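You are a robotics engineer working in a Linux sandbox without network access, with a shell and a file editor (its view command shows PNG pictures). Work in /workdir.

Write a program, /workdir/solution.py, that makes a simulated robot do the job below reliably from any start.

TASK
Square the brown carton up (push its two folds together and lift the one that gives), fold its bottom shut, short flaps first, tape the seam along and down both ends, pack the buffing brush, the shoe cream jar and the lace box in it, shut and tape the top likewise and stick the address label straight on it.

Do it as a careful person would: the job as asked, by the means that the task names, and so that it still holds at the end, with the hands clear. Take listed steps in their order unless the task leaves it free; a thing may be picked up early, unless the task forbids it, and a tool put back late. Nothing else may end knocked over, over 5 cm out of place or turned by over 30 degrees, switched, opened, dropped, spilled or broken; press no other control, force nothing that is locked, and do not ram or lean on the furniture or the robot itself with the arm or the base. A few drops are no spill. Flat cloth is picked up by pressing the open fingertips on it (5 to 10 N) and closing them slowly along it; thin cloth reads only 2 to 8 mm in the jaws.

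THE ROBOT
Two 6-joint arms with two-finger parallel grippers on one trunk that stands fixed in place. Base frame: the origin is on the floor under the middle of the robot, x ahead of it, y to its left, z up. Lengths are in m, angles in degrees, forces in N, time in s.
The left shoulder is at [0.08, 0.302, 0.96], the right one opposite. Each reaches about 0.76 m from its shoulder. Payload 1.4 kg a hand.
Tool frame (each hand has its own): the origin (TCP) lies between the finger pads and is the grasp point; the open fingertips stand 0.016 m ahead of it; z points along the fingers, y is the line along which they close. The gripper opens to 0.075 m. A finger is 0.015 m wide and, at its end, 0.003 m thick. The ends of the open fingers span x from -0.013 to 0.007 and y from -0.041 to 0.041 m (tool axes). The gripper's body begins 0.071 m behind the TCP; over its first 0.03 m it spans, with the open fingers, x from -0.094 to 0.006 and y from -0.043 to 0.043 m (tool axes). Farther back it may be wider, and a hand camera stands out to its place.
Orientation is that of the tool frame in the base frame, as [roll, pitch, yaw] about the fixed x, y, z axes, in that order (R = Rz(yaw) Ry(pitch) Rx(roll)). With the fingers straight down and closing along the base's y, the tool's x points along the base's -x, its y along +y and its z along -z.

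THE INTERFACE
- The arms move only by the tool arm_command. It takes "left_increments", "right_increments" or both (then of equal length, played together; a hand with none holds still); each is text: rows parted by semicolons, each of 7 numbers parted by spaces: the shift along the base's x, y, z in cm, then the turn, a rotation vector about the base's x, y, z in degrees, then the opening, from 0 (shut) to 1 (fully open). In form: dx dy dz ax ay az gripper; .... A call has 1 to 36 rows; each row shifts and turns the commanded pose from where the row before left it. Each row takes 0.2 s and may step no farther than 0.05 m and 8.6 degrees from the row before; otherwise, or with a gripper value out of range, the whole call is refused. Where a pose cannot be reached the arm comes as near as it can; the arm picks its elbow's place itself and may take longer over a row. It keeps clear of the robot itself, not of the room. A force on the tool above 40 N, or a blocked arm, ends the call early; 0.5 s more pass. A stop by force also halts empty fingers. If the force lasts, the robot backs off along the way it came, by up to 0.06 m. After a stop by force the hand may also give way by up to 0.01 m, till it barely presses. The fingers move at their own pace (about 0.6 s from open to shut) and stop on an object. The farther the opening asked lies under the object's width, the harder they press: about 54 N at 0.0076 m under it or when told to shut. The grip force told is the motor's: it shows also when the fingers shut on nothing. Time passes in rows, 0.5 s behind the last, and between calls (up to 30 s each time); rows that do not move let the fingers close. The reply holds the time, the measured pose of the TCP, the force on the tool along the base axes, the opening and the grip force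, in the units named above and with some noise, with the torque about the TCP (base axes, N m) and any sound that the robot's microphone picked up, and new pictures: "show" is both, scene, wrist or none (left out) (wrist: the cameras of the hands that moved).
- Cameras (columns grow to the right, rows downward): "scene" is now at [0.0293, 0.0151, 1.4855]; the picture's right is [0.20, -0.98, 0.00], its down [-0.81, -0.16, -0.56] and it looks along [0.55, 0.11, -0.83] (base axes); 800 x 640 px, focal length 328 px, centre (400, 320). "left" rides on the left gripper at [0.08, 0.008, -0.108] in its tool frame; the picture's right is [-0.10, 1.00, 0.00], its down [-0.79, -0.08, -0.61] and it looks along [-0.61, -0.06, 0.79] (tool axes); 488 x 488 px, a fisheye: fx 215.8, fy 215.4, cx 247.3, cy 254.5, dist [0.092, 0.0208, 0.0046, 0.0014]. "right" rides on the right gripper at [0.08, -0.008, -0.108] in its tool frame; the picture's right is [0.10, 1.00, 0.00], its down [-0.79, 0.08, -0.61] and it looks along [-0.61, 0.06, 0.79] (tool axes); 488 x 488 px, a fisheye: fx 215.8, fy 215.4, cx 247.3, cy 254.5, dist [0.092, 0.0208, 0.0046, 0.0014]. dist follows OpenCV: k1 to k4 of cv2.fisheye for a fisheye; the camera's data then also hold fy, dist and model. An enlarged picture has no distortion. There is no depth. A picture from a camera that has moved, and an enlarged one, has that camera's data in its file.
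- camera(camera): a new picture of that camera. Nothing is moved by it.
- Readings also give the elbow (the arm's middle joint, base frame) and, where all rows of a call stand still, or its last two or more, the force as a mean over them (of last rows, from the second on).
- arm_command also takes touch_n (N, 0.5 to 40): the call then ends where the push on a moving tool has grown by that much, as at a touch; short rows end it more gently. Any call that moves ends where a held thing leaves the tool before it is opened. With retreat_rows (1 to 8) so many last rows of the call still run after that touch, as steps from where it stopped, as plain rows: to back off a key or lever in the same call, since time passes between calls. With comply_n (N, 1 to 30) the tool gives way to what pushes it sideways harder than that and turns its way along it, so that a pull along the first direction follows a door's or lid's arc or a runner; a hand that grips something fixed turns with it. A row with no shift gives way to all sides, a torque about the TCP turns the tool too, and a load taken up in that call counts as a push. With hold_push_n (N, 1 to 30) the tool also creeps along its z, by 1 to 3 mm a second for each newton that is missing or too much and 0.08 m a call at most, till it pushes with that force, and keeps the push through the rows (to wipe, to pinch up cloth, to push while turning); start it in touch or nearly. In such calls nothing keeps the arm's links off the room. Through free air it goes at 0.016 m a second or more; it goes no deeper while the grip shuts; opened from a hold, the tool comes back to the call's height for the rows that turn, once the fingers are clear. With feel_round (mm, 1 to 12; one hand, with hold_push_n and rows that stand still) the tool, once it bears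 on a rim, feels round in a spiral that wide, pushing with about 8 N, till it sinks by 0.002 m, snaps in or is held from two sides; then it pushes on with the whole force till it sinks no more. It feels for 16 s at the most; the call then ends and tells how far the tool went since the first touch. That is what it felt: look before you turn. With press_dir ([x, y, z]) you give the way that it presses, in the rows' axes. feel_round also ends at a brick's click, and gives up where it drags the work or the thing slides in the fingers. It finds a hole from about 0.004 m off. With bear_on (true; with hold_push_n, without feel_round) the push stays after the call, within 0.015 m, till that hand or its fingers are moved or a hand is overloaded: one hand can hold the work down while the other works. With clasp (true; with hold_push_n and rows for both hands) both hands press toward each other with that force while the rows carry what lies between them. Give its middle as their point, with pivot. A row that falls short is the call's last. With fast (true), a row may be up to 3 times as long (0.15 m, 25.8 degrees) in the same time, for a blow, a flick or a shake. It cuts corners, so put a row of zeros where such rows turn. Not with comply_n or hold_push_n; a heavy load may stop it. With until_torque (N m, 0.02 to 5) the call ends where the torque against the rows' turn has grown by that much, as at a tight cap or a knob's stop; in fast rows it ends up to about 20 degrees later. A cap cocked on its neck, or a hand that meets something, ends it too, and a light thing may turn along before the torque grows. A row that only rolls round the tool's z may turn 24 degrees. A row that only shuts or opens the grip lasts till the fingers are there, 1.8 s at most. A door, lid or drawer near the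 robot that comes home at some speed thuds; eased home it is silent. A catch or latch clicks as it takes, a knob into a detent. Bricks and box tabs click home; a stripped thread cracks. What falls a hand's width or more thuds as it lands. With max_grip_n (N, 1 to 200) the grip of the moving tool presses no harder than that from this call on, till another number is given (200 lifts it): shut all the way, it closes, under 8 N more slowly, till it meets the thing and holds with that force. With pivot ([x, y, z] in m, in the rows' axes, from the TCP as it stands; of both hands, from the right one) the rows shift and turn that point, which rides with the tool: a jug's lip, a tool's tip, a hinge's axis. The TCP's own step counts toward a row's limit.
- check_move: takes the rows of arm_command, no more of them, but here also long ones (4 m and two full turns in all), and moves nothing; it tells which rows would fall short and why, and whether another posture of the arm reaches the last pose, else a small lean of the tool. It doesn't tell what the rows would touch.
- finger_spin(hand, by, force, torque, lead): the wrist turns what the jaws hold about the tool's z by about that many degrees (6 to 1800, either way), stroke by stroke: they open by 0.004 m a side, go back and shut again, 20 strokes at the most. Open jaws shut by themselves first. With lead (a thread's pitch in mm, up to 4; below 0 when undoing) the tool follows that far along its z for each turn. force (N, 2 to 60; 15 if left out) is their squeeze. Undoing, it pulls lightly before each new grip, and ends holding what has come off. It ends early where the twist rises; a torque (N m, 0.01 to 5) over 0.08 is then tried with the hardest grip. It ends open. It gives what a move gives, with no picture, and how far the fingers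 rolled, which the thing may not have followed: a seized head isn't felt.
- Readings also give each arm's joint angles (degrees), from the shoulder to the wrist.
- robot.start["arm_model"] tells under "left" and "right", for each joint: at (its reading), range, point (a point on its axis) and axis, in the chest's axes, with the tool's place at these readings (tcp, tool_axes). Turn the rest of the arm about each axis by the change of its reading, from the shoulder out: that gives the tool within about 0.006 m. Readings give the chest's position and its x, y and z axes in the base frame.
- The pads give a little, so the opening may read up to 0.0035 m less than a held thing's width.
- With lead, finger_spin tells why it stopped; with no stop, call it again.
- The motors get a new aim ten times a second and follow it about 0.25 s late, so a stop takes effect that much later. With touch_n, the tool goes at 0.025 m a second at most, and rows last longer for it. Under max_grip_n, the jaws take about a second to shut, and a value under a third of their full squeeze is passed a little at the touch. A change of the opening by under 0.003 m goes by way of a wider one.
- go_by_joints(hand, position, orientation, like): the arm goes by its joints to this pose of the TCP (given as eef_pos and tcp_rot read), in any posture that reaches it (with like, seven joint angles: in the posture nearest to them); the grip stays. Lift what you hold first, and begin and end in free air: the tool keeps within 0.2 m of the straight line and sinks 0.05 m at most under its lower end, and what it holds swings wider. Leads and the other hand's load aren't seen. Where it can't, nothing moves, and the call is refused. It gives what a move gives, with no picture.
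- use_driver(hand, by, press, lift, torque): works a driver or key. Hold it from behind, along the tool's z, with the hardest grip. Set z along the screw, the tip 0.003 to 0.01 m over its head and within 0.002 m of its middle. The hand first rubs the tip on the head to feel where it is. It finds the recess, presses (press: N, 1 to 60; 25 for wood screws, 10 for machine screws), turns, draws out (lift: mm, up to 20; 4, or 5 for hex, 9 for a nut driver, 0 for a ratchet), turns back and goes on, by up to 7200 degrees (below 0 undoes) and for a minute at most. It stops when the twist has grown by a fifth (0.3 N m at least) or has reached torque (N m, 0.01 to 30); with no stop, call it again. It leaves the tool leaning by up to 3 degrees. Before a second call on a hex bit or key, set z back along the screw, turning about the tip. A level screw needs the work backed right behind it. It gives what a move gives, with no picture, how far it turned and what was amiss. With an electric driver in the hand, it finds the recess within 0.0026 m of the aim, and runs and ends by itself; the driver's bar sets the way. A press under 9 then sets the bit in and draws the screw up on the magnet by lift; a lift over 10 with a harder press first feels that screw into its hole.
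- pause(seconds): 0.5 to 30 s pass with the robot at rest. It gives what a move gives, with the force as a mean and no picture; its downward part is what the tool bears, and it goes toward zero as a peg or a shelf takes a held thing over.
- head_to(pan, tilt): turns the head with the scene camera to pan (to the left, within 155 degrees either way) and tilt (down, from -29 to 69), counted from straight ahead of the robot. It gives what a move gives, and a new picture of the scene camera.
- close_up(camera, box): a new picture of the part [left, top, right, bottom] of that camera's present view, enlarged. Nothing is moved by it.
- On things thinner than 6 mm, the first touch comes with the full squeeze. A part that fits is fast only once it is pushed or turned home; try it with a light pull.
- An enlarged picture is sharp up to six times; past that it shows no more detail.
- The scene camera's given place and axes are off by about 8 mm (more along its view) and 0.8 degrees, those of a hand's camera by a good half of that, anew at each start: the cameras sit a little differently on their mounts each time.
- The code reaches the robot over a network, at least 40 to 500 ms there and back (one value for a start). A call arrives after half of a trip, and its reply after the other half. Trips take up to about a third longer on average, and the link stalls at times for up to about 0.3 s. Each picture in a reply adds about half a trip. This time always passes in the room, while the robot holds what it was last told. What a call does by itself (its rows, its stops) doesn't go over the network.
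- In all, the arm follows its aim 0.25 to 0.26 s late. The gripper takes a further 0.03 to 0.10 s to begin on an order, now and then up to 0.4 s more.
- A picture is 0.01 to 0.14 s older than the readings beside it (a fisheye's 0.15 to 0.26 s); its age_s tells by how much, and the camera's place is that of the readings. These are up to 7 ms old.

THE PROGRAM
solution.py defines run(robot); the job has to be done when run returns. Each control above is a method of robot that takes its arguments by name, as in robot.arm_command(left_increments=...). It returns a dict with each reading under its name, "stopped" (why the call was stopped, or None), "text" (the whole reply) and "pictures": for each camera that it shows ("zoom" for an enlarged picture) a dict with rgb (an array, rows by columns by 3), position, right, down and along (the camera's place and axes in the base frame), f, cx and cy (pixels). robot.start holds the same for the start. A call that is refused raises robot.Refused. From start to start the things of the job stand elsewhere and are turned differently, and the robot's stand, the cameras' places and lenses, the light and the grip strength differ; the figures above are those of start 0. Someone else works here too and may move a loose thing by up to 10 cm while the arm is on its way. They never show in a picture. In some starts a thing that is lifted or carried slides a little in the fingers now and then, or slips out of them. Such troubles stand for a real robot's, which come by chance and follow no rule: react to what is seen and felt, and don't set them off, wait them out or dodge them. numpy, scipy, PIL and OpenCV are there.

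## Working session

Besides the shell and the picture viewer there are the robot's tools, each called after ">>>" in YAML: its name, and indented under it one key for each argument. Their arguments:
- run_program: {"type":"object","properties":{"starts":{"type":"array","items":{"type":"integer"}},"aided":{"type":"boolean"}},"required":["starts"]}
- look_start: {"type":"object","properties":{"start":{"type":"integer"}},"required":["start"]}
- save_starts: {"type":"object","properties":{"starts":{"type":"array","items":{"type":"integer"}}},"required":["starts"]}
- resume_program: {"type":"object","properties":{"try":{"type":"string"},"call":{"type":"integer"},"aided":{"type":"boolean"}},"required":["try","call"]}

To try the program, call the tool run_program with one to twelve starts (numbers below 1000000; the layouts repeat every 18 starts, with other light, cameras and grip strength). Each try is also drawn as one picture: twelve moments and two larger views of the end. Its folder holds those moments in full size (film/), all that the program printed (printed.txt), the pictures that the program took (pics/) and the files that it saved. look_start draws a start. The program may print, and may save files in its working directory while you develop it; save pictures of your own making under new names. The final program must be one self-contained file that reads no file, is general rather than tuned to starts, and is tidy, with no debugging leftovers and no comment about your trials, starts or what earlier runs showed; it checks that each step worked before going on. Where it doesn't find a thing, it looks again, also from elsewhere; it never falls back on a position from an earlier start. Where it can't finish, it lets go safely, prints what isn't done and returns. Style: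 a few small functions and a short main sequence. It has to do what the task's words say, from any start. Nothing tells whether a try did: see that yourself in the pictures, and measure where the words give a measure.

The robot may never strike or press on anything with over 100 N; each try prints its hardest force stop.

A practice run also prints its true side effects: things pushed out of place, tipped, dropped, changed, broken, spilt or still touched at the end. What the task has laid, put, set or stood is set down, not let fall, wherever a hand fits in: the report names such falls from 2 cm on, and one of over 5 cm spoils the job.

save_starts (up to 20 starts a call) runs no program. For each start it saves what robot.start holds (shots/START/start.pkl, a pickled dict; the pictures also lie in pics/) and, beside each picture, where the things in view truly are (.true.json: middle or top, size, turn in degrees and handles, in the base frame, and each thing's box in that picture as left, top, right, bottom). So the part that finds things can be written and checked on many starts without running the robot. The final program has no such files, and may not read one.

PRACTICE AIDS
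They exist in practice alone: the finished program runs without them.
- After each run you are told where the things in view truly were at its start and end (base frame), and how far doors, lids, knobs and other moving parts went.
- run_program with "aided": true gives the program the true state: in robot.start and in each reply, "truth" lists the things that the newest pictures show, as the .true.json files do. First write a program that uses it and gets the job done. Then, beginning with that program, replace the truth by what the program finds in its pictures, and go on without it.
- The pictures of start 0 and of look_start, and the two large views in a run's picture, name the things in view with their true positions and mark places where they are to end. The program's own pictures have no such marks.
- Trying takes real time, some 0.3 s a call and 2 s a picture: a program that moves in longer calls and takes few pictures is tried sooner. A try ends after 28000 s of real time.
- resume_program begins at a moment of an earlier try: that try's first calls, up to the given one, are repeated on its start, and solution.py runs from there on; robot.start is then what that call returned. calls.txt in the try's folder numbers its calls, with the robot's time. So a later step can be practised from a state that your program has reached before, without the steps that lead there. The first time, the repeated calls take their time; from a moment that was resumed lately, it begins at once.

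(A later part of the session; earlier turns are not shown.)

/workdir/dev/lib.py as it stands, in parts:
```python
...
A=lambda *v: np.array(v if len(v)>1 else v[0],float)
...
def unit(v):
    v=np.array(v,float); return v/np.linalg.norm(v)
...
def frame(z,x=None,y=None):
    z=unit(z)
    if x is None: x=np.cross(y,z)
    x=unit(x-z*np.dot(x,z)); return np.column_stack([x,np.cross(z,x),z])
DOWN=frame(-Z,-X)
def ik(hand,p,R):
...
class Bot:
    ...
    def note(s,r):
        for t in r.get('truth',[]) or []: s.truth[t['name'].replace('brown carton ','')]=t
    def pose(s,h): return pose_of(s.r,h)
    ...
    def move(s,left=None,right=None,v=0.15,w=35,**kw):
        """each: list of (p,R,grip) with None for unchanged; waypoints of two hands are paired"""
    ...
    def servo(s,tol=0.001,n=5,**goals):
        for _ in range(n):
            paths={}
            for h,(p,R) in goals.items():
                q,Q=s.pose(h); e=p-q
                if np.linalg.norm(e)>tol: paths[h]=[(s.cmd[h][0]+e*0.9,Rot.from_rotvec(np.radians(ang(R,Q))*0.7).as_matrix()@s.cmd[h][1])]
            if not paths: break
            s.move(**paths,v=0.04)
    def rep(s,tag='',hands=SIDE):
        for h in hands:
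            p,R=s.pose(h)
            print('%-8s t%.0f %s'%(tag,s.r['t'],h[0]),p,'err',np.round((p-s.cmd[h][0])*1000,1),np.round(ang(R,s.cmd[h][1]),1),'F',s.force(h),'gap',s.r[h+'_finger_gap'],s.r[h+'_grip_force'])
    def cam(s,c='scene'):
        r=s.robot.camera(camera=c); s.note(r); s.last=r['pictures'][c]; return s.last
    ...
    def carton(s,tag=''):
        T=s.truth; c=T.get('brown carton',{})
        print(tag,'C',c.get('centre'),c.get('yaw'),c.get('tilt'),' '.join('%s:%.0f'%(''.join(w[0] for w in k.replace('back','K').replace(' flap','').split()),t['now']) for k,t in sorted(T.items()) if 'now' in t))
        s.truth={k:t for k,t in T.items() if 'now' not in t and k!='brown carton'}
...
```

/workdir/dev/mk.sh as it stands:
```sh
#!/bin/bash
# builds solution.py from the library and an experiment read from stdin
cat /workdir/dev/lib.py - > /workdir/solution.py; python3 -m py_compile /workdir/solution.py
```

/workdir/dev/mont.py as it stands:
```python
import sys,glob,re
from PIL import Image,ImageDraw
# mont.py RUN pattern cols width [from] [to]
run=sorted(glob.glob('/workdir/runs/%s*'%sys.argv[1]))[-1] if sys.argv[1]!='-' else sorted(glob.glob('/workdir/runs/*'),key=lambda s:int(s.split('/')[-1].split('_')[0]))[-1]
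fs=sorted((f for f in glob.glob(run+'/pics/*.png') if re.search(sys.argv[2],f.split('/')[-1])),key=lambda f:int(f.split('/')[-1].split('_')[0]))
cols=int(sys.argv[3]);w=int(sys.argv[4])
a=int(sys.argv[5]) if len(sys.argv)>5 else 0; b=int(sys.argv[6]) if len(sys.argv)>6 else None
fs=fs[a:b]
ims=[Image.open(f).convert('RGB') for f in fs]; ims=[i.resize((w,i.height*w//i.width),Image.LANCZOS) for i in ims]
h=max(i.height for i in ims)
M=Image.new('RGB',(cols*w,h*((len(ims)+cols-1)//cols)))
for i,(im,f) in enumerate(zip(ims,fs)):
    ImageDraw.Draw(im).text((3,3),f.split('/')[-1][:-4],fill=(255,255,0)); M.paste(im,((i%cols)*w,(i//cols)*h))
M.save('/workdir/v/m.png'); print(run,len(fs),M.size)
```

View /workdir/v/m.png

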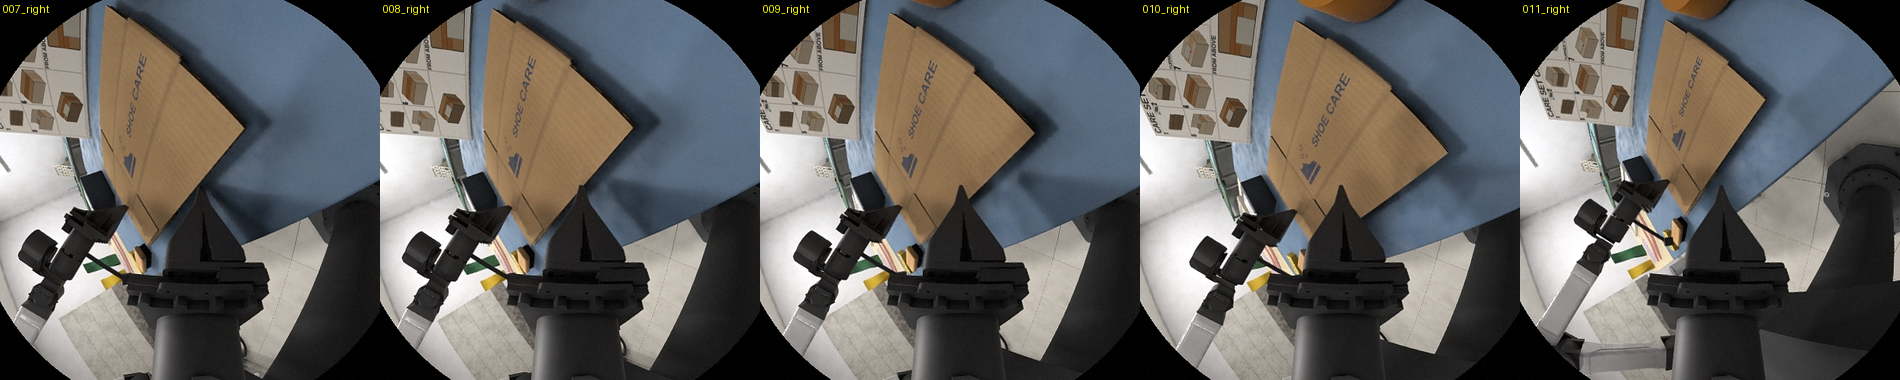

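```bash
cd /workdir; dev/mk.sh <<'E'
def run(robot):
    b=Bot(robot)
    zr=unit(A(1,0.6,-1.1)); tip=A(0,0,.016)
    RR=frame(zr,x=-np.cross(Z,zr))
    tr=lambda t:t-RR@tip
    RL=DOWN; tl=lambda t:t-RL@tip
    b.move(right=[(A(.3,-.15,.93),DOWN,0),(tr(A(.345,-.08,.85)),RR,0),(tr(A(.345,-.08,.76)),)],left=[(),(tl(A(.46,.12,.85)),RL,0),(tl(A(.46,.12,.76)),)])
    b.move(right=[(tr(A(.345,-.08,.735)),)],left=[(tl(A(.46,.12,.715)),)],v=.05); b.rep('touch')
    b.servo(right=(b.pose('right')[0]+A(0,0,.003),RR),n=3); b.rep('hover',['right'])
    p=b.cmd['right'][0]
    b.move(right=[(p+.03*X,)],v=.03,show='both'); b.rep('push',['right']); b.carton()
    for a in (15,30,60):
        t=np.radians(a)
        b.move(right=[(p+A(.04+.085*(1-np.cos(t)),0,.075*np.sin(t)),)],v=.04,show='both'); b.rep('a%d'%a); b.carton()
    b.move(right=[(A(.33,-.12,.85),)],v=.1,show='both'); b.carton('rel')
    robot.pause(seconds=10); b.cam(); b.carton('10s')
E
```

```text
(no output)
```

>>> run_program:
  starts: [8]
  aided: true

```text
start 8: the program ran to its end; ended at 32 s after 12 calls; force stops 1, the hardest at 40 N; side effects: none; picture: runs/010_start8/film.png
truly, at the start (base frame, m): buffing brush middle [0.358, 0.298, 0.757], turned 106.0 degrees; brown carton inside top [0.442, 0.11, 0.818], turned -90.0 degrees; shoe cream jar middle [0.493, -0.442, 0.76], turned 90.0 degrees; lace box middle [0.368, 0.456, 0.752], turned -25.0 degrees; address label middle [0.582, 0.335, 0.815], turned -90.0 degrees; brown carton back bottom flap middle [0.398, -0.04, 0.751], turned to 0.0 degrees (shut 90.0, open 0.0); brown carton left bottom flap middle [0.402, 0.145, 0.748], turned to 0.0 degrees (shut 90.0, open 0.0); brown carton back wall middle [0.487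, -0.04, 0.751], turned to 178.0 degrees (shut 90.0, open 0.0); brown carton front bottom flap middle [0.398, 0.11, 0.742], turned to 0.0 degrees (shut 90.0, open 0.0); brown carton left wall middle [0.487, 0.145, 0.748], turned to 2.0 degrees (shut 90.0, open 0.0); label feeder middle [0.608, 0.335, 0.777], turned -90.0 degrees; brown carton left top flap middle [0.572, 0.145, 0.748], turned to 0.0 degrees (shut 90.0, open 0.0); brown carton back top flap middle [0.576, -0.04, 0.751], turned to 0.0 degrees (shut 90.0, open 0.0); red tape gun middle [0.511, -0.251, 0.769], turned 10.0 degrees; brown carton front top flap middle [0.576, 0.11, 0.742], turned to 0.0 degrees (shut 90.0, open 0.0)
truly, at the end (base frame, m): buffing brush middle [0.358, 0.298, 0.757], turned 106.0 degrees; brown carton inside top [0.448, 0.109, 0.818], turned -86.0 degrees; shoe cream jar middle [0.493, -0.442, 0.76], turned 90.0 degrees; lace box middle [0.368, 0.456, 0.752], turned -25.0 degrees; address label middle [0.582, 0.335, 0.815], turned -90.0 degrees; brown carton left wall middle [0.491, 0.147, 0.748], turned to 2.0 degrees (shut 90.0, open 0.0); brown carton left bottom flap middle [0.406, 0.142, 0.748], turned to 0.0 degrees (shut 90.0, open 0.0); brown carton front bottom flap middle [0.404, 0.106, 0.742], turned to 0.1 degrees (shut 90.0, open 0.0); brown carton left top flap middle [0.575, 0.152, 0.748], turned to 0.0 degrees (shut 90.0, open 0.0); brown carton front top flap middle [0.582, 0.117, 0.742], turned to 0.3 degrees (shut 90.0, open 0.0); brown carton right bottom flap middle [0.419, -0.078, 0.744], turned to -0.0 degrees (shut 90.0, open 0.0); brown carton back bottom flap middle [0.413, -0.043, 0.751], turned to -0.9 degrees (shut 90.0, open 0.0); brown carton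 back wall middle [0.502, -0.038, 0.751], turned to 178.0 degrees (shut 90.0, open 0.0); brown carton right wall middle [0.504, -0.073, 0.744], turned to 2.0 degrees (shut 90.0, open 0.0); brown carton back top flap middle [0.591, -0.032, 0.751], turned to 0.0 degrees (shut 90.0, open 0.0); brown carton right top flap middle [0.589, -0.068, 0.744], turned to 0.1 degrees (shut 90.0, open 0.0)
truly, parts that move: brown carton back bottom flap turns from 90 (shut) to 0 (open) degrees: 0 at the start, -0.9 to 0 on the way, -0.9 at the end; brown carton left bottom flap turns from 90 (shut) to 0 (open) degrees: 0 at the start, 0 to 0 on the way, 0 at the end; brown carton back wall turns from 90 (shut) to 0 (open) degrees: 178 at the start, 178 to 178 on the way, 178 at the end; brown carton front bottom flap turns from 90 (shut) to 0 (open) degrees: 0 at the start, 0 to 0.1 on the way, 0.1 at the end; brown carton left wall turns from 90 (shut) to 0 (open) degrees: 2 at the start, 2 to 2 on the way, 2 at the end; brown carton left top flap turns from 90 (shut) to 0 (open) degrees: 0 at the start, 0 to 0 on the way, 0 at the end; brown carton back top flap turns from 90 (shut) to 0 (open) degrees: 0 at the start, 0 to 0 on the way, 0 at the end; brown carton front top flap turns from 90 (shut) to 0 (open) degrees: 0 at the start, 0 to 0.3 on the way, 0.3 at the end
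touch    t8 l [0.4637 0.1194 0.766 ] err [ 3.7 -0.6 35. ] [-0.4 -0.5 -0. ] F [-3.1  1.4 12. ] gap 0.0 42.9
touch    t8 r [ 0.3336 -0.0857  0.7518] err [-1.4  0.3  5.8] [-0.  -0.4 -0.3] F [-1.5  0.   4.1] gap 0.0 44.3
hover    t10 r [ 0.3341 -0.0857  0.7536] err [-0.4  0.7  0.1] [ 0.1 -0.5 -0.2] F [ 0.4  1.  -4.8] gap 0.0 44.7
   >> ['stopped in row 5 (right hand): the force on the tool passed its limit at 40 N (the readings are from after the stop); the commanded pose is now the measured one']
push     t12 r [ 0.348  -0.0842  0.7578] err [0. 0. 0.] [0. 0. 0.] F [ 1.1  0.1 -0.1] gap 0.0 0.0
 C None None None Kb:-1 Kt:0 Kw:178 fb:0 ft:0 lb:0 lt:0 lw:2 rb:-0 rt:0 rw:2
a15      t14 l [0.4644 0.1204 0.7689] err [ 4.4  0.4 37.9] [-0.3 -0.5 -0. ] F [ 0.9 -0.4  0.4] gap 0.0 42.3
a15      t14 r [ 0.3661 -0.0929  0.7617] err [-11.3  -6.5 -11.3] [-1.8  2.1  0.2] F [-0.2  0.8 -4.7] gap 0.0 0.1
 C None None None Kb:-1 Kt:0 Kw:178 fb:0 ft:0 lb:0 lt:0 lw:2 rb:-0 rw:2
a30      t16 l [0.4643 0.1204 0.7688] err [ 4.3  0.4 37.8] [-0.3 -0.5 -0. ] F [1.3 0.1 0.8] gap 0.0 42.7
a30      t16 r [ 0.3762 -0.0913  0.7806] err [ -9.7  -4.9 -10.4] [-1.5  1.8  0.2] F [-0.8  1.4 -5.4] gap 0.0 0.1
 C None None None Kb:-1 Kt:0 Kw:178 fb:0 ft:0 lb:0 lt:0 lw:2 rb:-0 rw:2
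a60      t18 l [0.4642 0.1204 0.7688] err [ 4.2  0.4 37.8] [-0.3 -0.5 -0. ] F [1.8 0.3 0.5] gap 0.0 42.8
a60      t18 r [ 0.4062 -0.0913  0.807 ] err [-10.8  -4.9 -11.5] [-1.5  1.9  0.2] F [-1.3  0.6 -2.9] gap 0.0 0.0
 C None None None Kb:-1 Kt:0 Kw:178 fb:0 ft:0 lb:0 lt:0 lw:2 rb:-0 rt:0 rw:2
rel C None None None Kb:-1 Kt:0 Kw:178 fb:0 ft:0 lb:0 lt:0 lw:2 rb:-0 rt:0 rw:2
10s C None None None Kb:-1 Kt:0 Kw:178 fb:0 ft:0 lb:0 lt:0 lw:2 rb:-0 rt:0 rw:2
```

```bash
cd /workdir; python3 dev/mont.py - '0(0[2-9]|[1-9].)_right' 5 380 0 8
```

```text
/workdir/runs/010_start8 5 (1900, 380)
```

View /workdir/v/m.png

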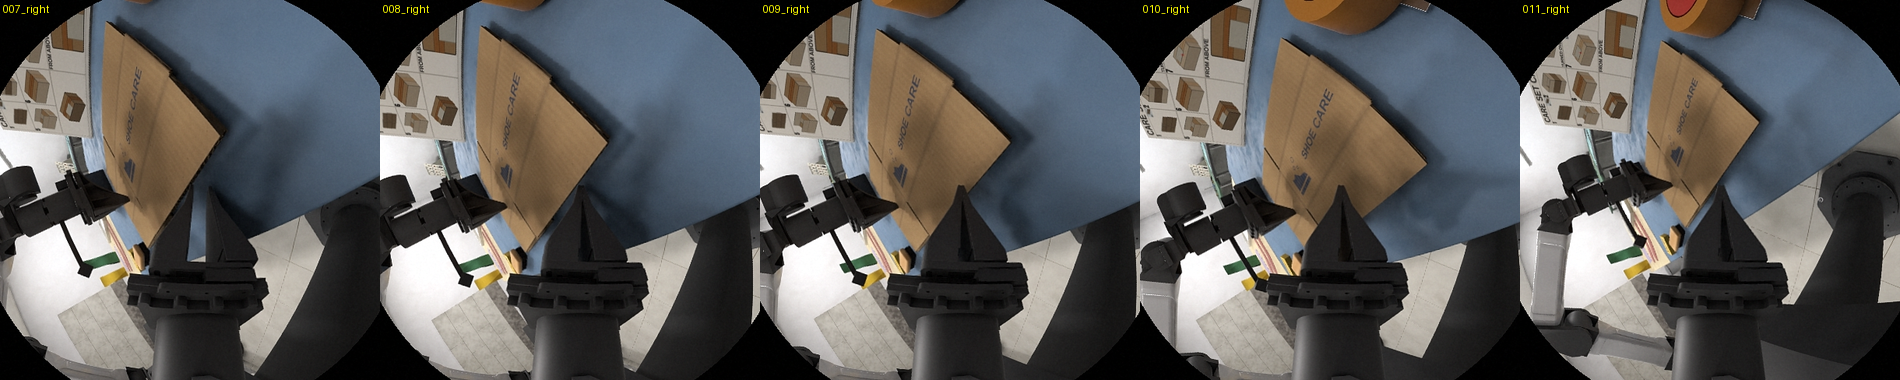

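```bash
cd /workdir; dev/mk.sh <<'E'
def run(robot):
    b=Bot(robot)
    x=0.48
    zl=unit(A(.6,-.9,-1)); RL=frame(zl,y=Y); zr=unit(A(.5,.25,-1)); RR=frame(zr,y=Y)
    tl=lambda t:t-0.016*zl; tr=lambda t:t-0.016*zr
    b.move(left=[(tl(A(x,.228,.85)),RL,0),(tl(A(x,.228,.76)),)],right=[(tr(A(x,-.165,.85)),RR,0),(tr(A(x,-.165,.76)),)])
    b.move(left=[(tl(A(x,.228,.73)),)],right=[(tr(A(x,-.165,.735)),)],v=.05); b.rep('touch')
    p,R=b.pose('right'); b.servo(right=(p+A(0,0,.003),RR),n=3); b.rep('hover',['right'])
    p0=b.cmd['right'][0]; pl=b.cmd['left'][0]
    for d,h,dl in ((.03,0,0),(.06,.005,.01),(.06,.025,.01),(.09,.03,.03),(.12,.035,.05),(.12,.06,.05),(.145,.06,.06)):
        b.move(right=[(p0+A(0,d,h),)],left=[(pl-dl*Y,)],v=.04,show='wrist'); b.rep('in%.3f'%d); b.carton()
E
```

```text
(no output)
```

>>> run_program:
  starts: [8]
  aided: true

```text
start 8: the program ran to its end; ended at 20 s after 12 calls; force stops 0; side effects: care carton is still touched; care carton back is still touched; picture: runs/011_start8/film.png
truly, at the start (base frame, m): buffing brush middle [0.358, 0.298, 0.757], turned 106.0 degrees; brown carton inside top [0.442, 0.11, 0.818], turned -90.0 degrees; shoe cream jar middle [0.493, -0.442, 0.76], turned 90.0 degrees; lace box middle [0.368, 0.456, 0.752], turned -25.0 degrees; address label middle [0.582, 0.335, 0.815], turned -90.0 degrees; brown carton back bottom flap middle [0.398, -0.04, 0.751], turned to 0.0 degrees (shut 90.0, open 0.0); brown carton left bottom flap middle [0.402, 0.145, 0.748], turned to 0.0 degrees (shut 90.0, open 0.0); brown carton back wall middle [0.487, -0.04, 0.751], turned to 178.0 degrees (shut 90.0, open 0.0); brown carton front bottom flap middle [0.398, 0.11, 0.742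], turned to 0.0 degrees (shut 90.0, open 0.0); brown carton left wall middle [0.487, 0.145, 0.748], turned to 2.0 degrees (shut 90.0, open 0.0); label feeder middle [0.608, 0.335, 0.777], turned -90.0 degrees; brown carton left top flap middle [0.572, 0.145, 0.748], turned to 0.0 degrees (shut 90.0, open 0.0); brown carton back top flap middle [0.576, -0.04, 0.751], turned to 0.0 degrees (shut 90.0, open 0.0); red tape gun middle [0.511, -0.251, 0.769], turned 10.0 degrees; brown carton front top flap middle [0.576, 0.11, 0.742], turned to 0.0 degrees (shut 90.0, open 0.0)
truly, at the end (base frame, m): brown carton middle [0.481, 0.116, 0.753], turned -93.0 degrees; buffing brush middle [0.358, 0.298, 0.757], turned 106.0 degrees; brown carton inside top [0.439, 0.125, 0.83], turned -93.0 degrees; shoe cream jar middle [0.493, -0.442, 0.76], turned 90.0 degrees; lace box middle [0.368, 0.456, 0.752], turned -25.0 degrees; address label middle [0.582, 0.335, 0.815], turned -90.0 degrees; brown carton left wall middle [0.484, 0.151, 0.757], turned to 2.0 degrees (shut 90.0, open 0.0); brown carton right bottom flap middle [0.386, -0.063, 0.773], turned to -0.0 degrees (shut 90.0, open 0.0); brown carton left bottom flap middle [0.399, 0.156, 0.758], turned to 0.0 degrees (shut 90.0, open 0.0); brown carton back wall middle [0.473, -0.033, 0.775], turned to 178.0 degrees (shut 90.0, open 0.0); brown carton left top flap middle [0.568, 0.146, 0.755], turned to -0.0 degrees (shut 90.0, open 0.0); red tape gun middle [0.511, -0.251, 0.769], turned 10.0 degrees; brown carton back bottom flap middle [0.384, -0.027, 0.776], turned to 0.0 degrees (shut 90.0, open 0.0); brown carton front bottom flap middle [0.393, 0.121, 0.755], turned to -0.0 degrees (shut 90.0, open 0.0);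 brown carton back top flap middle [0.561, -0.038, 0.773], turned to 0.0 degrees (shut 90.0, open 0.0); brown carton front top flap middle [0.57, 0.11, 0.751], turned to 0.4 degrees (shut 90.0, open 0.0)
truly, parts that move: brown carton back bottom flap turns from 90 (shut) to 0 (open) degrees: 0 at the start, 0 to 0 on the way, 0 at the end; brown carton left bottom flap turns from 90 (shut) to 0 (open) degrees: 0 at the start, 0 to 0 on the way, 0 at the end; brown carton back wall turns from 90 (shut) to 0 (open) degrees: 178 at the start, 178 to 178 on the way, 178 at the end; brown carton front bottom flap turns from 90 (shut) to 0 (open) degrees: 0 at the start, 0 to 0 on the way, -0 at the end; brown carton left wall turns from 90 (shut) to 0 (open) degrees: 2 at the start, 2 to 2 on the way, 2 at the end; brown carton left top flap turns from 90 (shut) to 0 (open) degrees: 0 at the start, 0 to 0 on the way, -0 at the end; brown carton back top flap turns from 90 (shut) to 0 (open) degrees: 0 at the start, 0 to 0 on the way, 0 at the end; brown carton front top flap turns from 90 (shut) to 0 (open) degrees: 0 at the start, 0 to 0.4 on the way, 0.4 at the end
touch    t4 l [0.4764 0.2368 0.7539] err [ 2.9 -1.  13. ] [-0.9 -0.7 -0.3] F [-3.2  2.1  8.5] gap 0.0 45.4
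touch    t4 r [ 0.4758 -0.167   0.7563] err [2.8 1.5 7.3] [-0.2 -0.4 -0.2] F [-1.7  0.1  3.2] gap 0.0 45.0
hover    t7 r [ 0.4752 -0.1674  0.757 ] err [1.9 0.9 0.7] [ 0.  -0.9 -0.4] F [-3.  -0.4  0.3] gap 0.0 45.6
in0.030  t9 l [0.4763 0.2368 0.754 ] err [ 2.8 -1.  13.1] [-1.1 -0.7 -0.4] F [-2.4  0.8  5.9] gap 0.0 45.0
in0.030  t9 r [ 0.4746 -0.148   0.758 ] err [ 1.3 -9.7  1.7] [-0.8 -0.7 -0.8] F [-2.6 -3.3  1.3] gap 0.0 45.3
 C [0.487, 0.115, 0.743] -90.0 1 Kb:0 Kt:0 Kw:178 fb:0 ft:0 lb:0 lt:0 lw:2 rb:-0 rw:2
in0.060  t11 l [0.4763 0.2357 0.754 ] err [ 2.8  7.9 13.1] [-1.3  0.1  0.8] F [-3.   5.4  8.6] gap 0.0 44.9
in0.060  t11 r [ 0.4735 -0.1447  0.758 ] err [  0.2 -36.4  -3.3] [-5.6  0.2 -2.8] F [-4.1 -8.6  2.5] gap 0.0 45.5
 C [0.487, 0.116, 0.743] -90.0 1 Kb:0 Kt:0 Kw:178 fb:-0 lb:0 lt:0 lw:2 rb:-0 rw:2
in0.060  t12 l [0.4763 0.2357 0.754 ] err [ 2.8  7.9 13.1] [-1.4  0.1  0.8] F [-3.   5.6  9.1] gap 0.0 44.4
in0.060  t12 r [ 0.4642 -0.1446  0.7614] err [ -9.1 -36.3 -19.9] [-6.6  2.3 -2.4] F [-0.2 -4.9 -3.1] gap 0.0 45.2
 C [0.484, 0.116, 0.744] -92.0 1 Kb:0 Kt:0 Kw:178 fb:-0 lb:0 lt:0 lw:2 rb:-0 rw:2
in0.090  t14 l [0.4763 0.2334 0.754 ] err [ 2.8 25.6 13.1] [-0.5  1.   3. ] F [-6.9 14.5 13.3] gap 0.0 45.1
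in0.090  t14 r [ 0.4622 -0.1414  0.7705] err [-11.1 -63.1 -15.8] [-11.1   3.3  -3.8] F [ -4.5 -13.1   0.1] gap 0.0 44.9
 C [0.484, 0.116, 0.746] -92.0 2 Kb:0 Kt:0 Kw:178 fb:-0 lb:0 lt:0 lw:2 rb:-0 rw:2
in0.120  t16 l [0.4762 0.2309 0.754 ] err [ 2.7 43.1 13.1] [2.  2.  5.5] F [-10.3  19.5  19.6] gap 0.0 44.8
in0.120  t16 r [ 0.4585 -0.1391  0.7701] err [-14.8 -90.8 -21.2] [-16.5   4.6  -5. ] F [ -6.4 -19.3   1.3] gap 0.0 44.5
 C [0.483, 0.115, 0.746] -93.0 2 Kb:0 Kt:0 Kw:178 fb:-0 ft:0 lb:0 lt:0 lw:2 rb:-0
in0.120  t18 l [0.4761 0.2309 0.754 ] err [ 2.6 43.1 13.1] [2.  2.  5.4] F [-9.7 20.  19.1] gap 0.0 44.8
in0.120  t18 r [ 0.4531 -0.1382  0.7829] err [-20.2 -89.9 -33.4] [-17.4   6.2  -4.4] F [ -1.4 -14.6  -2. ] gap 0.0 45.1
 C [0.481, 0.115, 0.75] -94.0 3 Kb:0 Kt:0 Kw:178 fb:-0 ft:0 lb:0 lt:-0 lw:2 rb:-0
in0.145  t20 l [0.4762 0.2301 0.7542] err [ 2.7 52.3 13.3] [3.5 2.2 6.3] F [-12.1  22.4  21.7] gap 0.0 45.4
in0.145  t20 r [ 0.4544 -0.1351  0.7938] err [ -18.9 -111.8  -22.5] [-20.9   6.1  -5.4] F [ -8.7 -22.7   2.3] gap 0.0 45.1
 C [0.481, 0.116, 0.753] -93.0 5 Kb:0 Kt:0 Kw:178 fb:-0 ft:0 lb:0 lt:-0 lw:2 rb:-0
```

```bash
cd /workdir; python3 dev/mont.py - '0(0[2-9]|[1-9].)_' 4 400 -8
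```

```text
/workdir/runs/011_start8 8 (1600, 800)
```

View /workdir/v/m.png

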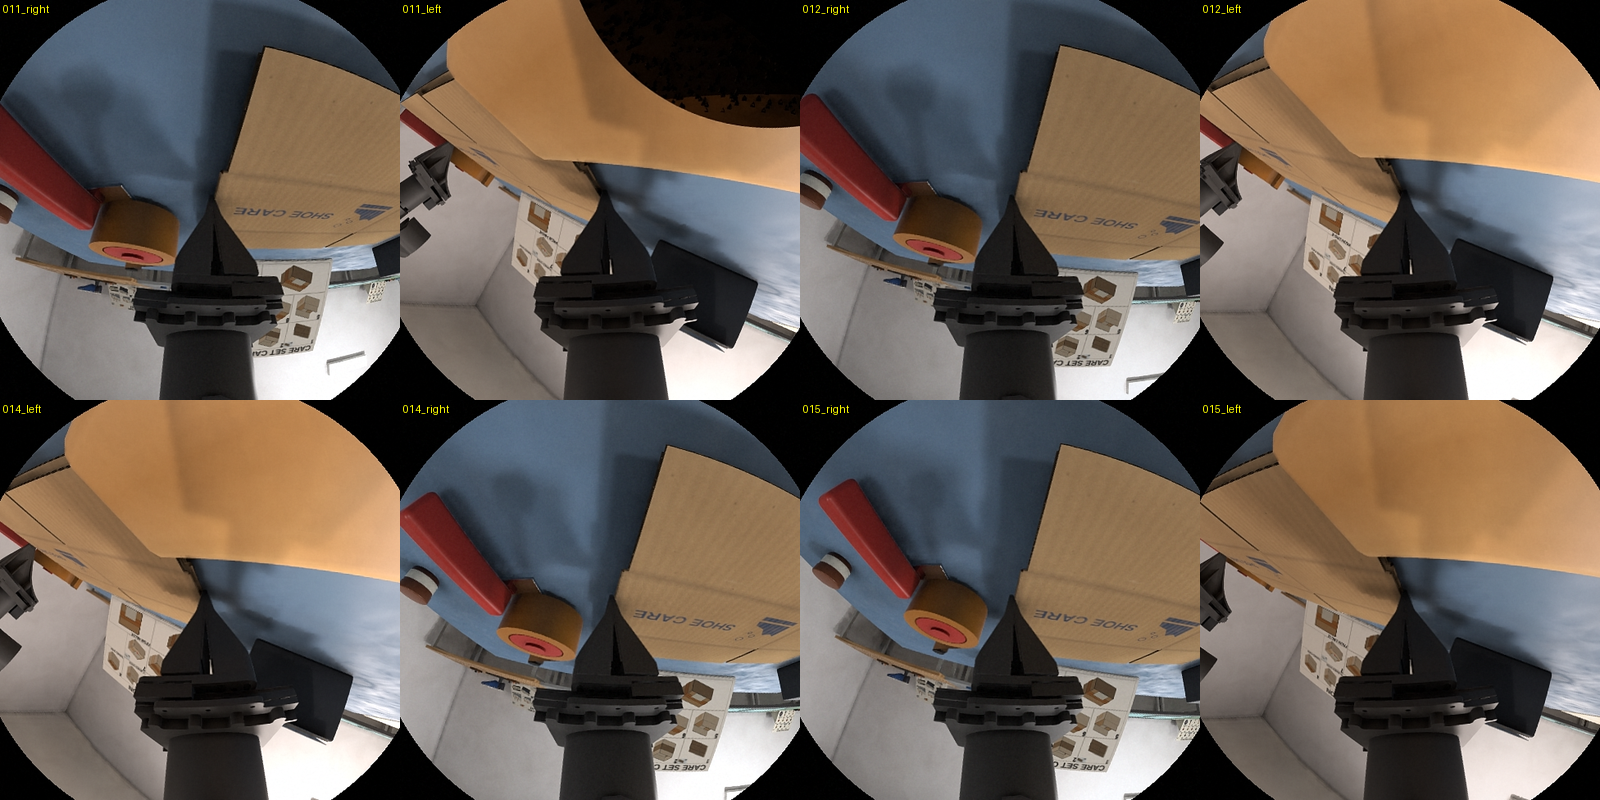

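```bash
cd /workdir; dev/mk.sh <<'E'
def run(robot):
    b=Bot(robot)
    zl=unit(A(.25,-.5,-1)); RL=frame(zl,y=A(1,.5,0)*-1); 
    for y in (A(1,.5,0),-A(1,.5,0)): print(ik('left',A(.48,-.02,.76),frame(zl,y=y)))
    RL=frame(zl,y=A(1,.5,0))
    zr=unit(A(.0,.6,-1)); RR=frame(zr,y=Y)
    tl=lambda t:t-0.016*zl; tr=lambda t:t-0.016*zr
    b.move(left=[(A(.4,.2,.95),RL,1),(tl(A(.475,.0,.85)),RL,1),(tl(A(.475,.0,.77)),)],right=[(A(.3,-.2,.93),DOWN,0),(tr(A(.375,-.165,.85)),RR,0),(tr(A(.375,-.165,.76)),)])
    b.move(left=[(tl(A(.475,.0,.72)),)],right=[(tr(A(.375,-.165,.735)),)],v=.05); b.rep('touch')
    p,R=b.pose('right'); b.servo(right=(p+A(0,0,.003),RR),n=3); b.rep('hover',['right'])
    p=b.cmd['right'][0]
    b.move(right=[(p+.04*Y,)],v=.03,show='both'); b.rep('push',['right']); b.carton()
    for a in (15,30,60):
        t=np.radians(a)
        b.move(right=[(p+A(.06*(1-np.cos(t)),.045,.005+.06*np.sin(t)),)],v=.04,show='both'); b.rep('a%d'%a,['right']); b.carton()
    b.move(right=[(b.cmd['right'][0]-.07*Y,)],v=.1,show='both'); b.carton('rel')
    robot.pause(seconds=10); b.cam(); b.carton('10s')
E
```

```text
(no output)
```

>>> run_program:
  starts: [8]
  aided: true

```text
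start 8: the program ran to its end; ended at 30 s after 12 calls; force stops 0; side effects: care carton back is still touched; picture: runs/012_start8/film.png
truly, at the start (base frame, m): buffing brush middle [0.358, 0.298, 0.757], turned 106.0 degrees; brown carton inside top [0.442, 0.11, 0.818], turned -90.0 degrees; shoe cream jar middle [0.493, -0.442, 0.76], turned 90.0 degrees; lace box middle [0.368, 0.456, 0.752], turned -25.0 degrees; address label middle [0.582, 0.335, 0.815], turned -90.0 degrees; brown carton back bottom flap middle [0.398, -0.04, 0.751], turned to 0.0 degrees (shut 90.0, open 0.0); brown carton left bottom flap middle [0.402, 0.145, 0.748], turned to 0.0 degrees (shut 90.0, open 0.0); brown carton back wall middle [0.487, -0.04, 0.751], turned to 178.0 degrees (shut 90.0, open 0.0); brown carton front bottom flap middle [0.398, 0.11, 0.742], turned to 0.0 degrees (shut 90.0, open 0.0); brown carton left wall middle [0.487, 0.145, 0.748], turned to 2.0 degrees (shut 90.0, open 0.0); label feeder middle [0.608, 0.335, 0.777], turned -90.0 degrees; brown carton left top flap middle [0.572, 0.145, 0.748], turned to 0.0 degrees (shut 90.0, open 0.0); brown carton back top flap middle [0.576, -0.04, 0.751], turned to 0.0 degrees (shut 90.0, open 0.0); red tape gun middle [0.511, -0.251, 0.769], turned 10.0 degrees; brown carton front top flap middle [0.576, 0.11, 0.742], turned to 0.0 degrees (shut 90.0, open 0.0)
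truly, at the end (base frame, m): buffing brush middle [0.358, 0.298, 0.757], turned 106.0 degrees; brown carton inside top [0.472, 0.099, 0.821], turned -99.0 degrees; shoe cream jar middle [0.493, -0.442, 0.76], turned 90.0 degrees; lace box middle [0.368, 0.456, 0.752], turned -25.0 degrees; address label middle [0.582, 0.335, 0.815], turned -90.0 degrees; brown carton back wall middle [0.493, -0.054, 0.75], turned to 178.0 degrees (shut 90.0, open 0.0); brown carton back bottom flap middle [0.405, -0.04, 0.75], turned to -0.4 degrees (shut 90.0, open 0.0); brown carton right bottom flap middle [0.404, -0.075, 0.743], turned to 0.8 degrees (shut 90.0, open 0.0); brown carton back top flap middle [0.581, -0.067, 0.75], turned to 0.0 degrees (shut 90.0, open 0.0); brown carton front bottom flap middle [0.428, 0.108, 0.744], turned to 0.1 degrees (shut 90.0, open 0.0); brown carton left wall middle [0.522, 0.129, 0.752], turned to 2.0 degrees (shut 90.0, open 0.0); red tape gun middle [0.511, -0.251, 0.769], turned 10.0 degrees; brown carton front top flap middle [0.604, 0.081, 0.744], turned to -0.0 degrees (shut 90.0, open 0.0); brown carton left bottom flap middle [0.438, 0.142, 0.752], turned to 0.0 degrees (shut 90.0, open 0.0); brown carton left top flap middle [0.605, 0.116, 0.752], turned to 0.0 degrees (shut 90.0, open 0.0); leaflet middle [0.846, 0.005, 0.873], turned -90.0 degrees
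truly, parts that move: brown carton back bottom flap turns from 90 (shut) to 0 (open) degrees: 0 at the start, -5.7 to 0 on the way, -0.4 at the end; brown carton left bottom flap turns from 90 (shut) to 0 (open) degrees: 0 at the start, 0 to 0 on the way, 0 at the end; brown carton back wall turns from 90 (shut) to 0 (open) degrees: 178 at the start, 178 to 178 on the way, 178 at the end; brown carton front bottom flap turns from 90 (shut) to 0 (open) degrees: 0 at the start, 0 to 0.1 on the way, 0.1 at the end; brown carton left wall turns from 90 (shut) to 0 (open) degrees: 2 at the start, 2 to 2 on the way, 2 at the end; brown carton left top flap turns from 90 (shut) to 0 (open) degrees: 0 at the start, 0 to 0 on the way, 0 at the end; brown carton back top flap turns from 90 (shut) to 0 (open) degrees: 0 at the start, 0 to 0 on the way, 0 at the end; brown carton front top flap turns from 90 (shut) to 0 (open) degrees: 0 at the start, 0 to 0 on the way, -0 at the end
[ 35.1024  54.6473  77.4503  21.7028  76.6102 -25.2032]
[ 30.1697  48.8854 101.3432   4.7192  74.4756 150.2041]
touch    t7 l [ 0.4816 -0.0016  0.7694] err [10.1 -8.6 35.4] [-2.2 -2.4 -0.2] F [-6.3  5.  13.5] gap 0.0749 0.0
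touch    t7 r [ 0.3789 -0.1734  0.7556] err [ 3.9 -0.2  6.9] [-0.5 -0.6 -0.2] F [-1.1 -0.6  4.5] gap 0.0 45.0
hover    t10 r [ 0.376  -0.1743  0.7573] err [-0.3 -0.1  0.9] [-0.1 -0.4  0. ] F [-2.1  0.6  1.2] gap 0.0 45.8
push     t12 r [ 0.3757 -0.1602  0.7567] err [ -0.6 -26.    0.3] [-3.6  0.9 -1.7] F [ -0.2 -11.6   6.2] gap 0.0 45.4
 C None None None Kb:0 Kt:0 Kw:178 fb:0 ft:-0 lb:0 lt:0 lw:2 rb:0
a15      t14 r [ 0.3681 -0.1483  0.7606] err [-10.2 -19.1 -16.3] [-4.6  1.8 -0.3] F [-0.6 -4.3 -3.2] gap 0.0 45.1
 C None None None Kb:-0 Kt:0 Kw:178 fb:0 ft:-0 lb:0 lt:0 lw:2 rb:0
a30      t15 r [ 0.3687 -0.148   0.7708] err [-15.6 -18.8 -20.6] [-4.8  3.  -0.3] F [-1.9 -3.1 -4.8] gap 0.0 45.8
 C None None None Kb:-6 Kt:0 Kw:178 fb:0 ft:-0 lb:0 lt:0 lw:2 rb:1
a60      t17 r [ 0.4022 -0.1337  0.8032] err [ -4.1  -4.5 -10.1] [-1.2  0.6 -0.1] F [-0.2  0.  -1.6] gap 0.0 45.2
 C None None None Kb:-0 Kt:0 Kw:178 fb:0 ft:0 lb:0 lt:0 lw:2 rb:1 rt:0 rw:2
rel C None None None Kb:-0 Kt:0 Kw:178 fb:0 ft:0 lb:0 lt:0 lw:2 rb:1
10s C None None None Kb:-0 Kt:0 Kw:178 fb:0 ft:-0 lb:0 lt:0 lw:2 rb:1
```

```bash
cd /workdir; python3 dev/mont.py - '0(0[2-9]|[1-9].)_right' 5 380 0 8
```

```text
/workdir/runs/012_start8 5 (1900, 380)
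```

View /workdir/v/m.png

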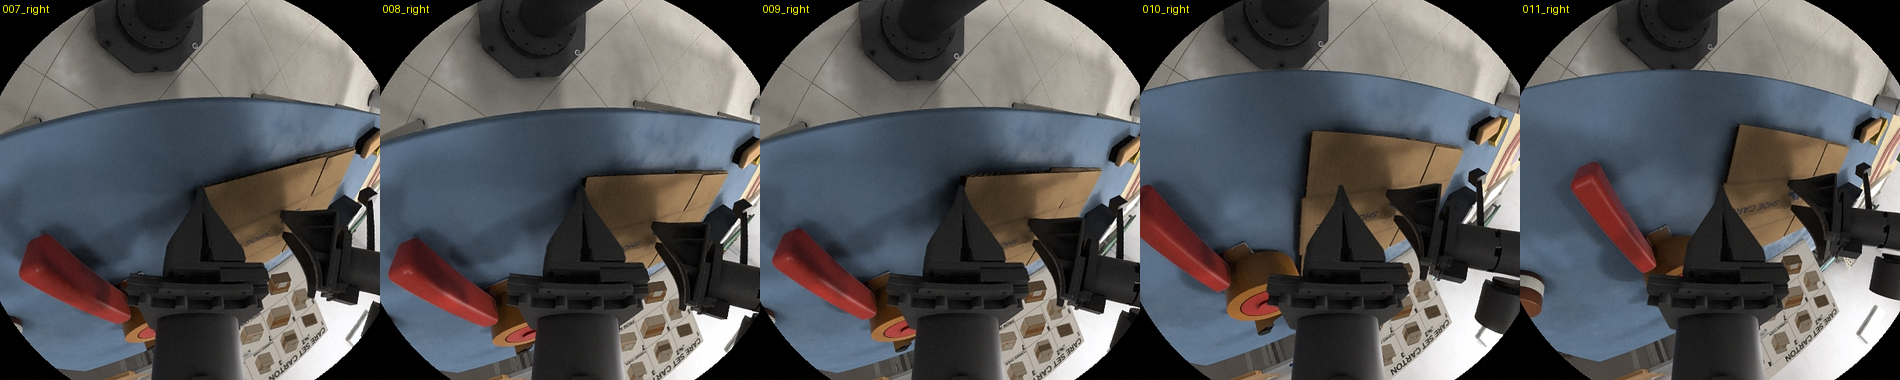

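```bash
cd /workdir; dev/mk.sh <<'E'
def run(robot):
    b=Bot(robot)
    x=0.462
    zl=unit(A(.15,-.7,-1)); RL=frame(zl,x=-X); zr=unit(A(.15,.6,-1)); RR=frame(zr,x=-X)
    tl=lambda t:t-0.016*zl; tr=lambda t:t-0.016*zr
    b.move(left=[(tl(A(x,.228,.85)),RL,0),(tl(A(x,.228,.76)),)],right=[(tr(A(x,-.162,.85)),RR,0),(tr(A(x,-.162,.76)),)])
    b.move(left=[(tl(A(x,.228,.735)),)],right=[(tr(A(x,-.162,.735)),)],v=.05); b.rep('touch')
    p,R=b.pose('right'); b.servo(right=(p+A(0,0,.006),RR),n=3); b.rep('hover',['right'])
    p0=b.cmd['right'][0]; pl=b.cmd['left'][0]
    b.move(right=[(p0+A(0,.04,0),),(p0+A(0,.05,.025),)],v=.04,show='wrist'); b.rep('in'); b.carton()
    for f in (10,20,25,30,30):
        z=';'.join(['0 0 0.02 0 0 0 0']*15)
        b.r=robot.arm_command(left_increments=z,right_increments=z,clasp=True,hold_push_n=f,show='wrist'); b.note(b.r)
        print([l for l in b.r['text'].split('\n') if not l.startswith(('left','right','chest','head'))])
        b.rep('f%d'%f); a=b.truth['left wall']['now']; b.carton()
        if a>10: break
E
```

```text
(no output)
```

>>> run_program:
  starts: [8]
  aided: true

```text
start 8: the program ran to its end; ended at 30 s after 11 calls; force stops 0; side effects: none; picture: runs/013_start8/film.png
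truly, at the start (base frame, m): buffing brush middle [0.358, 0.298, 0.757], turned 106.0 degrees; brown carton inside top [0.442, 0.11, 0.818], turned -90.0 degrees; shoe cream jar middle [0.493, -0.442, 0.76], turned 90.0 degrees; lace box middle [0.368, 0.456, 0.752], turned -25.0 degrees; address label middle [0.582, 0.335, 0.815], turned -90.0 degrees; brown carton back bottom flap middle [0.398, -0.04, 0.751], turned to 0.0 degrees (shut 90.0, open 0.0); brown carton left bottom flap middle [0.402, 0.145, 0.748], turned to 0.0 degrees (shut 90.0, open 0.0); brown carton back wall middle [0.487, -0.04, 0.751], turned to 178.0 degrees (shut 90.0, open 0.0); brown carton front bottom flap middle [0.398, 0.11, 0.742], turned to 0.0 degrees (shut 90.0, open 0.0); brown carton left wall middle [0.487, 0.145, 0.748], turned to 2.0 degrees (shut 90.0, open 0.0); label feeder middle [0.608, 0.335, 0.777], turned -90.0 degrees; brown carton left top flap middle [0.572, 0.145, 0.748], turned to 0.0 degrees (shut 90.0, open 0.0); brown carton back top flap middle [0.576, -0.04, 0.751], turned to 0.0 degrees (shut 90.0, open 0.0); red tape gun middle [0.511, -0.251, 0.769], turned 10.0 degrees; brown carton front top flap middle [0.576, 0.11, 0.742], turned to 0.0 degrees (shut 90.0, open 0.0)
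truly, at the end (base frame, m): buffing brush middle [0.358, 0.298, 0.757], turned 106.0 degrees; brown carton inside top [0.446, 0.063, 0.818], turned -86.0 degrees; shoe cream jar middle [0.493, -0.442, 0.76], turned 90.0 degrees; lace box middle [0.368, 0.456, 0.752], turned -25.0 degrees; address label middle [0.582, 0.335, 0.815], turned -90.0 degrees; brown carton left wall middle [0.488, 0.101, 0.748], turned to 2.0 degrees (shut 90.0, open 0.0); brown carton left bottom flap middle [0.404, 0.096, 0.748], turned to 0.0 degrees (shut 90.0, open 0.0); brown carton front bottom flap middle [0.402, 0.061, 0.742], turned to 0.2 degrees (shut 90.0, open 0.0); brown carton left top flap middle [0.573, 0.106, 0.748], turned to 0.0 degrees (shut 90.0, open 0.0); brown carton front top flap middle [0.579, 0.071, 0.742], turned to 0.0 degrees (shut 90.0, open 0.0); brown carton back wall middle [0.5, -0.084, 0.751], turned to 178.0 degrees (shut 90.0, open 0.0); brown carton back bottom flap middle [0.411, -0.089, 0.751], turned to 0.0 degrees (shut 90.0, open 0.0); brown carton back top flap middle [0.588, -0.078, 0.751], turned to 0.0 degrees (shut 90.0, open 0.0); label feeder middle [0.608, 0.335, 0.777], turned -90.0 degrees; red tape gun middle [0.513, -0.256, 0.769], turned 4.0 degrees; leaflet middle [0.846, 0.005, 0.873], turned -90.0 degrees
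truly, parts that move: brown carton back bottom flap turns from 90 (shut) to 0 (open) degrees: 0 at the start, 0 to 0 on the way, 0 at the end; brown carton left bottom flap turns from 90 (shut) to 0 (open) degrees: 0 at the start, 0 to 0 on the way, 0 at the end; brown carton back wall turns from 90 (shut) to 0 (open) degrees: 178 at the start, 178 to 178 on the way, 178 at the end; brown carton front bottom flap turns from 90 (shut) to 0 (open) degrees: 0 at the start, 0 to 0.2 on the way, 0.2 at the end; brown carton left wall turns from 90 (shut) to 0 (open) degrees: 2 at the start, 2 to 2 on the way, 2 at the end; brown carton left top flap turns from 90 (shut) to 0 (open) degrees: 0 at the start, 0 to 0 on the way, 0 at the end; brown carton back top flap turns from 90 (shut) to 0 (open) degrees: 0 at the start, 0 to 0 on the way, 0 at the end; brown carton front top flap turns from 90 (shut) to 0 (open) degrees: 0 at the start, 0 to 0 on the way, 0 at the end
touch    t4 l [0.4632 0.2365 0.7742] err [ 3.2 -0.6 26.2] [-0.  -1.1 -0.1] F [-9.1  0.2 13.2] gap 0.0 45.6
touch    t4 r [ 0.4665 -0.1645  0.766 ] err [ 6.5  5.7 17.4] [ 1.4 -1.4  0.3] F [-0.4  1.   4.4] gap 0.0 44.9
hover    t7 r [ 0.4653 -0.1667  0.7694] err [4.6 1.  7.7] [ 0.9 -1.6  0.5] F [-3.3 -0.5  2.6] gap 0.0 45.8
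in       t10 l [0.4632 0.2358 0.7748] err [ 3.2 -1.3 26.8] [-0.4 -1.1 -0.1] F [-7.7 -0.2 12.5] gap 0.0 44.9
in       t10 r [ 0.4557 -0.1208  0.7771] err [-5.  -3.1 -9.6] [0.1 1.2 0.3] F [-0.6 -1.  -2. ] gap 0.0 45.3
 C None None None Kb:0 Kt:0 Kw:178 fb:0 ft:-0 lb:0 lt:0 lw:2 rb:-0 rw:2
['t: 13.7']
f10      t14 l [0.4661 0.188  0.7638] err [  6.1 -49.1  15.8] [ 0.7 -0.8  0.7] F [1.4 1.  3.2] gap 0.0 45.7
f10      t14 r [ 0.458  -0.0719  0.787 ] err [-2.7 45.8  0.3] [0.3 0.2 0.2] F [-3.4 -1.9  0.3] gap 0.0 45.3
 C [0.492, 0.116, 0.742] -93.0 0 Kb:0 Kt:0 Kw:178 fb:0 ft:-0 lb:0 lt:0 lw:2
['t: 17.7']
f20      t18 l [0.4552 0.1103 0.7659] err [  -4.8 -126.8   17.9] [-0.1  0.8 -0. ] F [-1.7  0.8  0.6] gap 0.0 45.1
f20      t18 r [0.4615 0.009  0.7827] err [  0.8 126.7  -4. ] [ 0.6 -0.4  0.2] F [-3.2 -2.6  0.7] gap 0.0 45.2
 C [0.491, 0.066, 0.742] -86.0 0 Kb:0 Kt:0 Kw:178 fb:0 ft:0 lb:0 lt:0 lw:2
['t: 21.7']
f25      t22 l [0.454  0.0706 0.7889] err [  -6.  -166.5   40.9] [1.6 1.6 0.4] F [-0.6  1.4 -3.4] gap 0.0 45.0
f25      t22 r [0.4592 0.0544 0.7939] err [ -1.5 172.1   7.2] [-1.3  1.  -0.2] F [ 0.  -1.2 -0.7] gap 0.0 44.7
 C [0.491, 0.066, 0.742] -86.0 0 Kb:0 Kt:0 Kw:178 fb:0 ft:0 lb:0 lt:0 lw:2
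['t: 25.6']
f30      t26 l [0.4549 0.0714 0.8713] err [  -5.1 -165.7  123.3] [2.  2.1 0.6] F [ 0.9  2.2 -2.9] gap 0.0 45.4
f30      t26 r [0.4601 0.0544 0.8762] err [ -0.6 172.1  89.5] [-1.5  1.2 -0.2] F [-2.3 -3.3 -2.3] gap 0.0 45.3
 C [0.491, 0.066, 0.742] -86.0 0 Kb:0 Kt:0 Kw:178 fb:0 ft:0 lb:0 lt:0 lw:2
['t: 29.7']
f30      t30 l [0.4603 0.0697 0.9596] err [   0.3 -167.4  211.6] [1.5 0.9 0.5] F [-1.4  1.3 -1.1] gap 0.0 45.8
f30      t30 r [0.4633 0.0535 0.9714] err [  2.6 171.2 184.7] [-1.3 -0.3 -0.6] F [-3.5 -4.3 -0.5] gap 0.0 45.2
 C None None None Kb:0 Kt:0 Kw:178 fb:0 ft:0 lb:0 lt:0 lw:2
```

```bash
cd /workdir; python3 dev/mont.py - '0(0[2-9]|[1-9].)_' 6 330 -6
```

```text
/workdir/runs/013_start8 6 (1980, 330)
```

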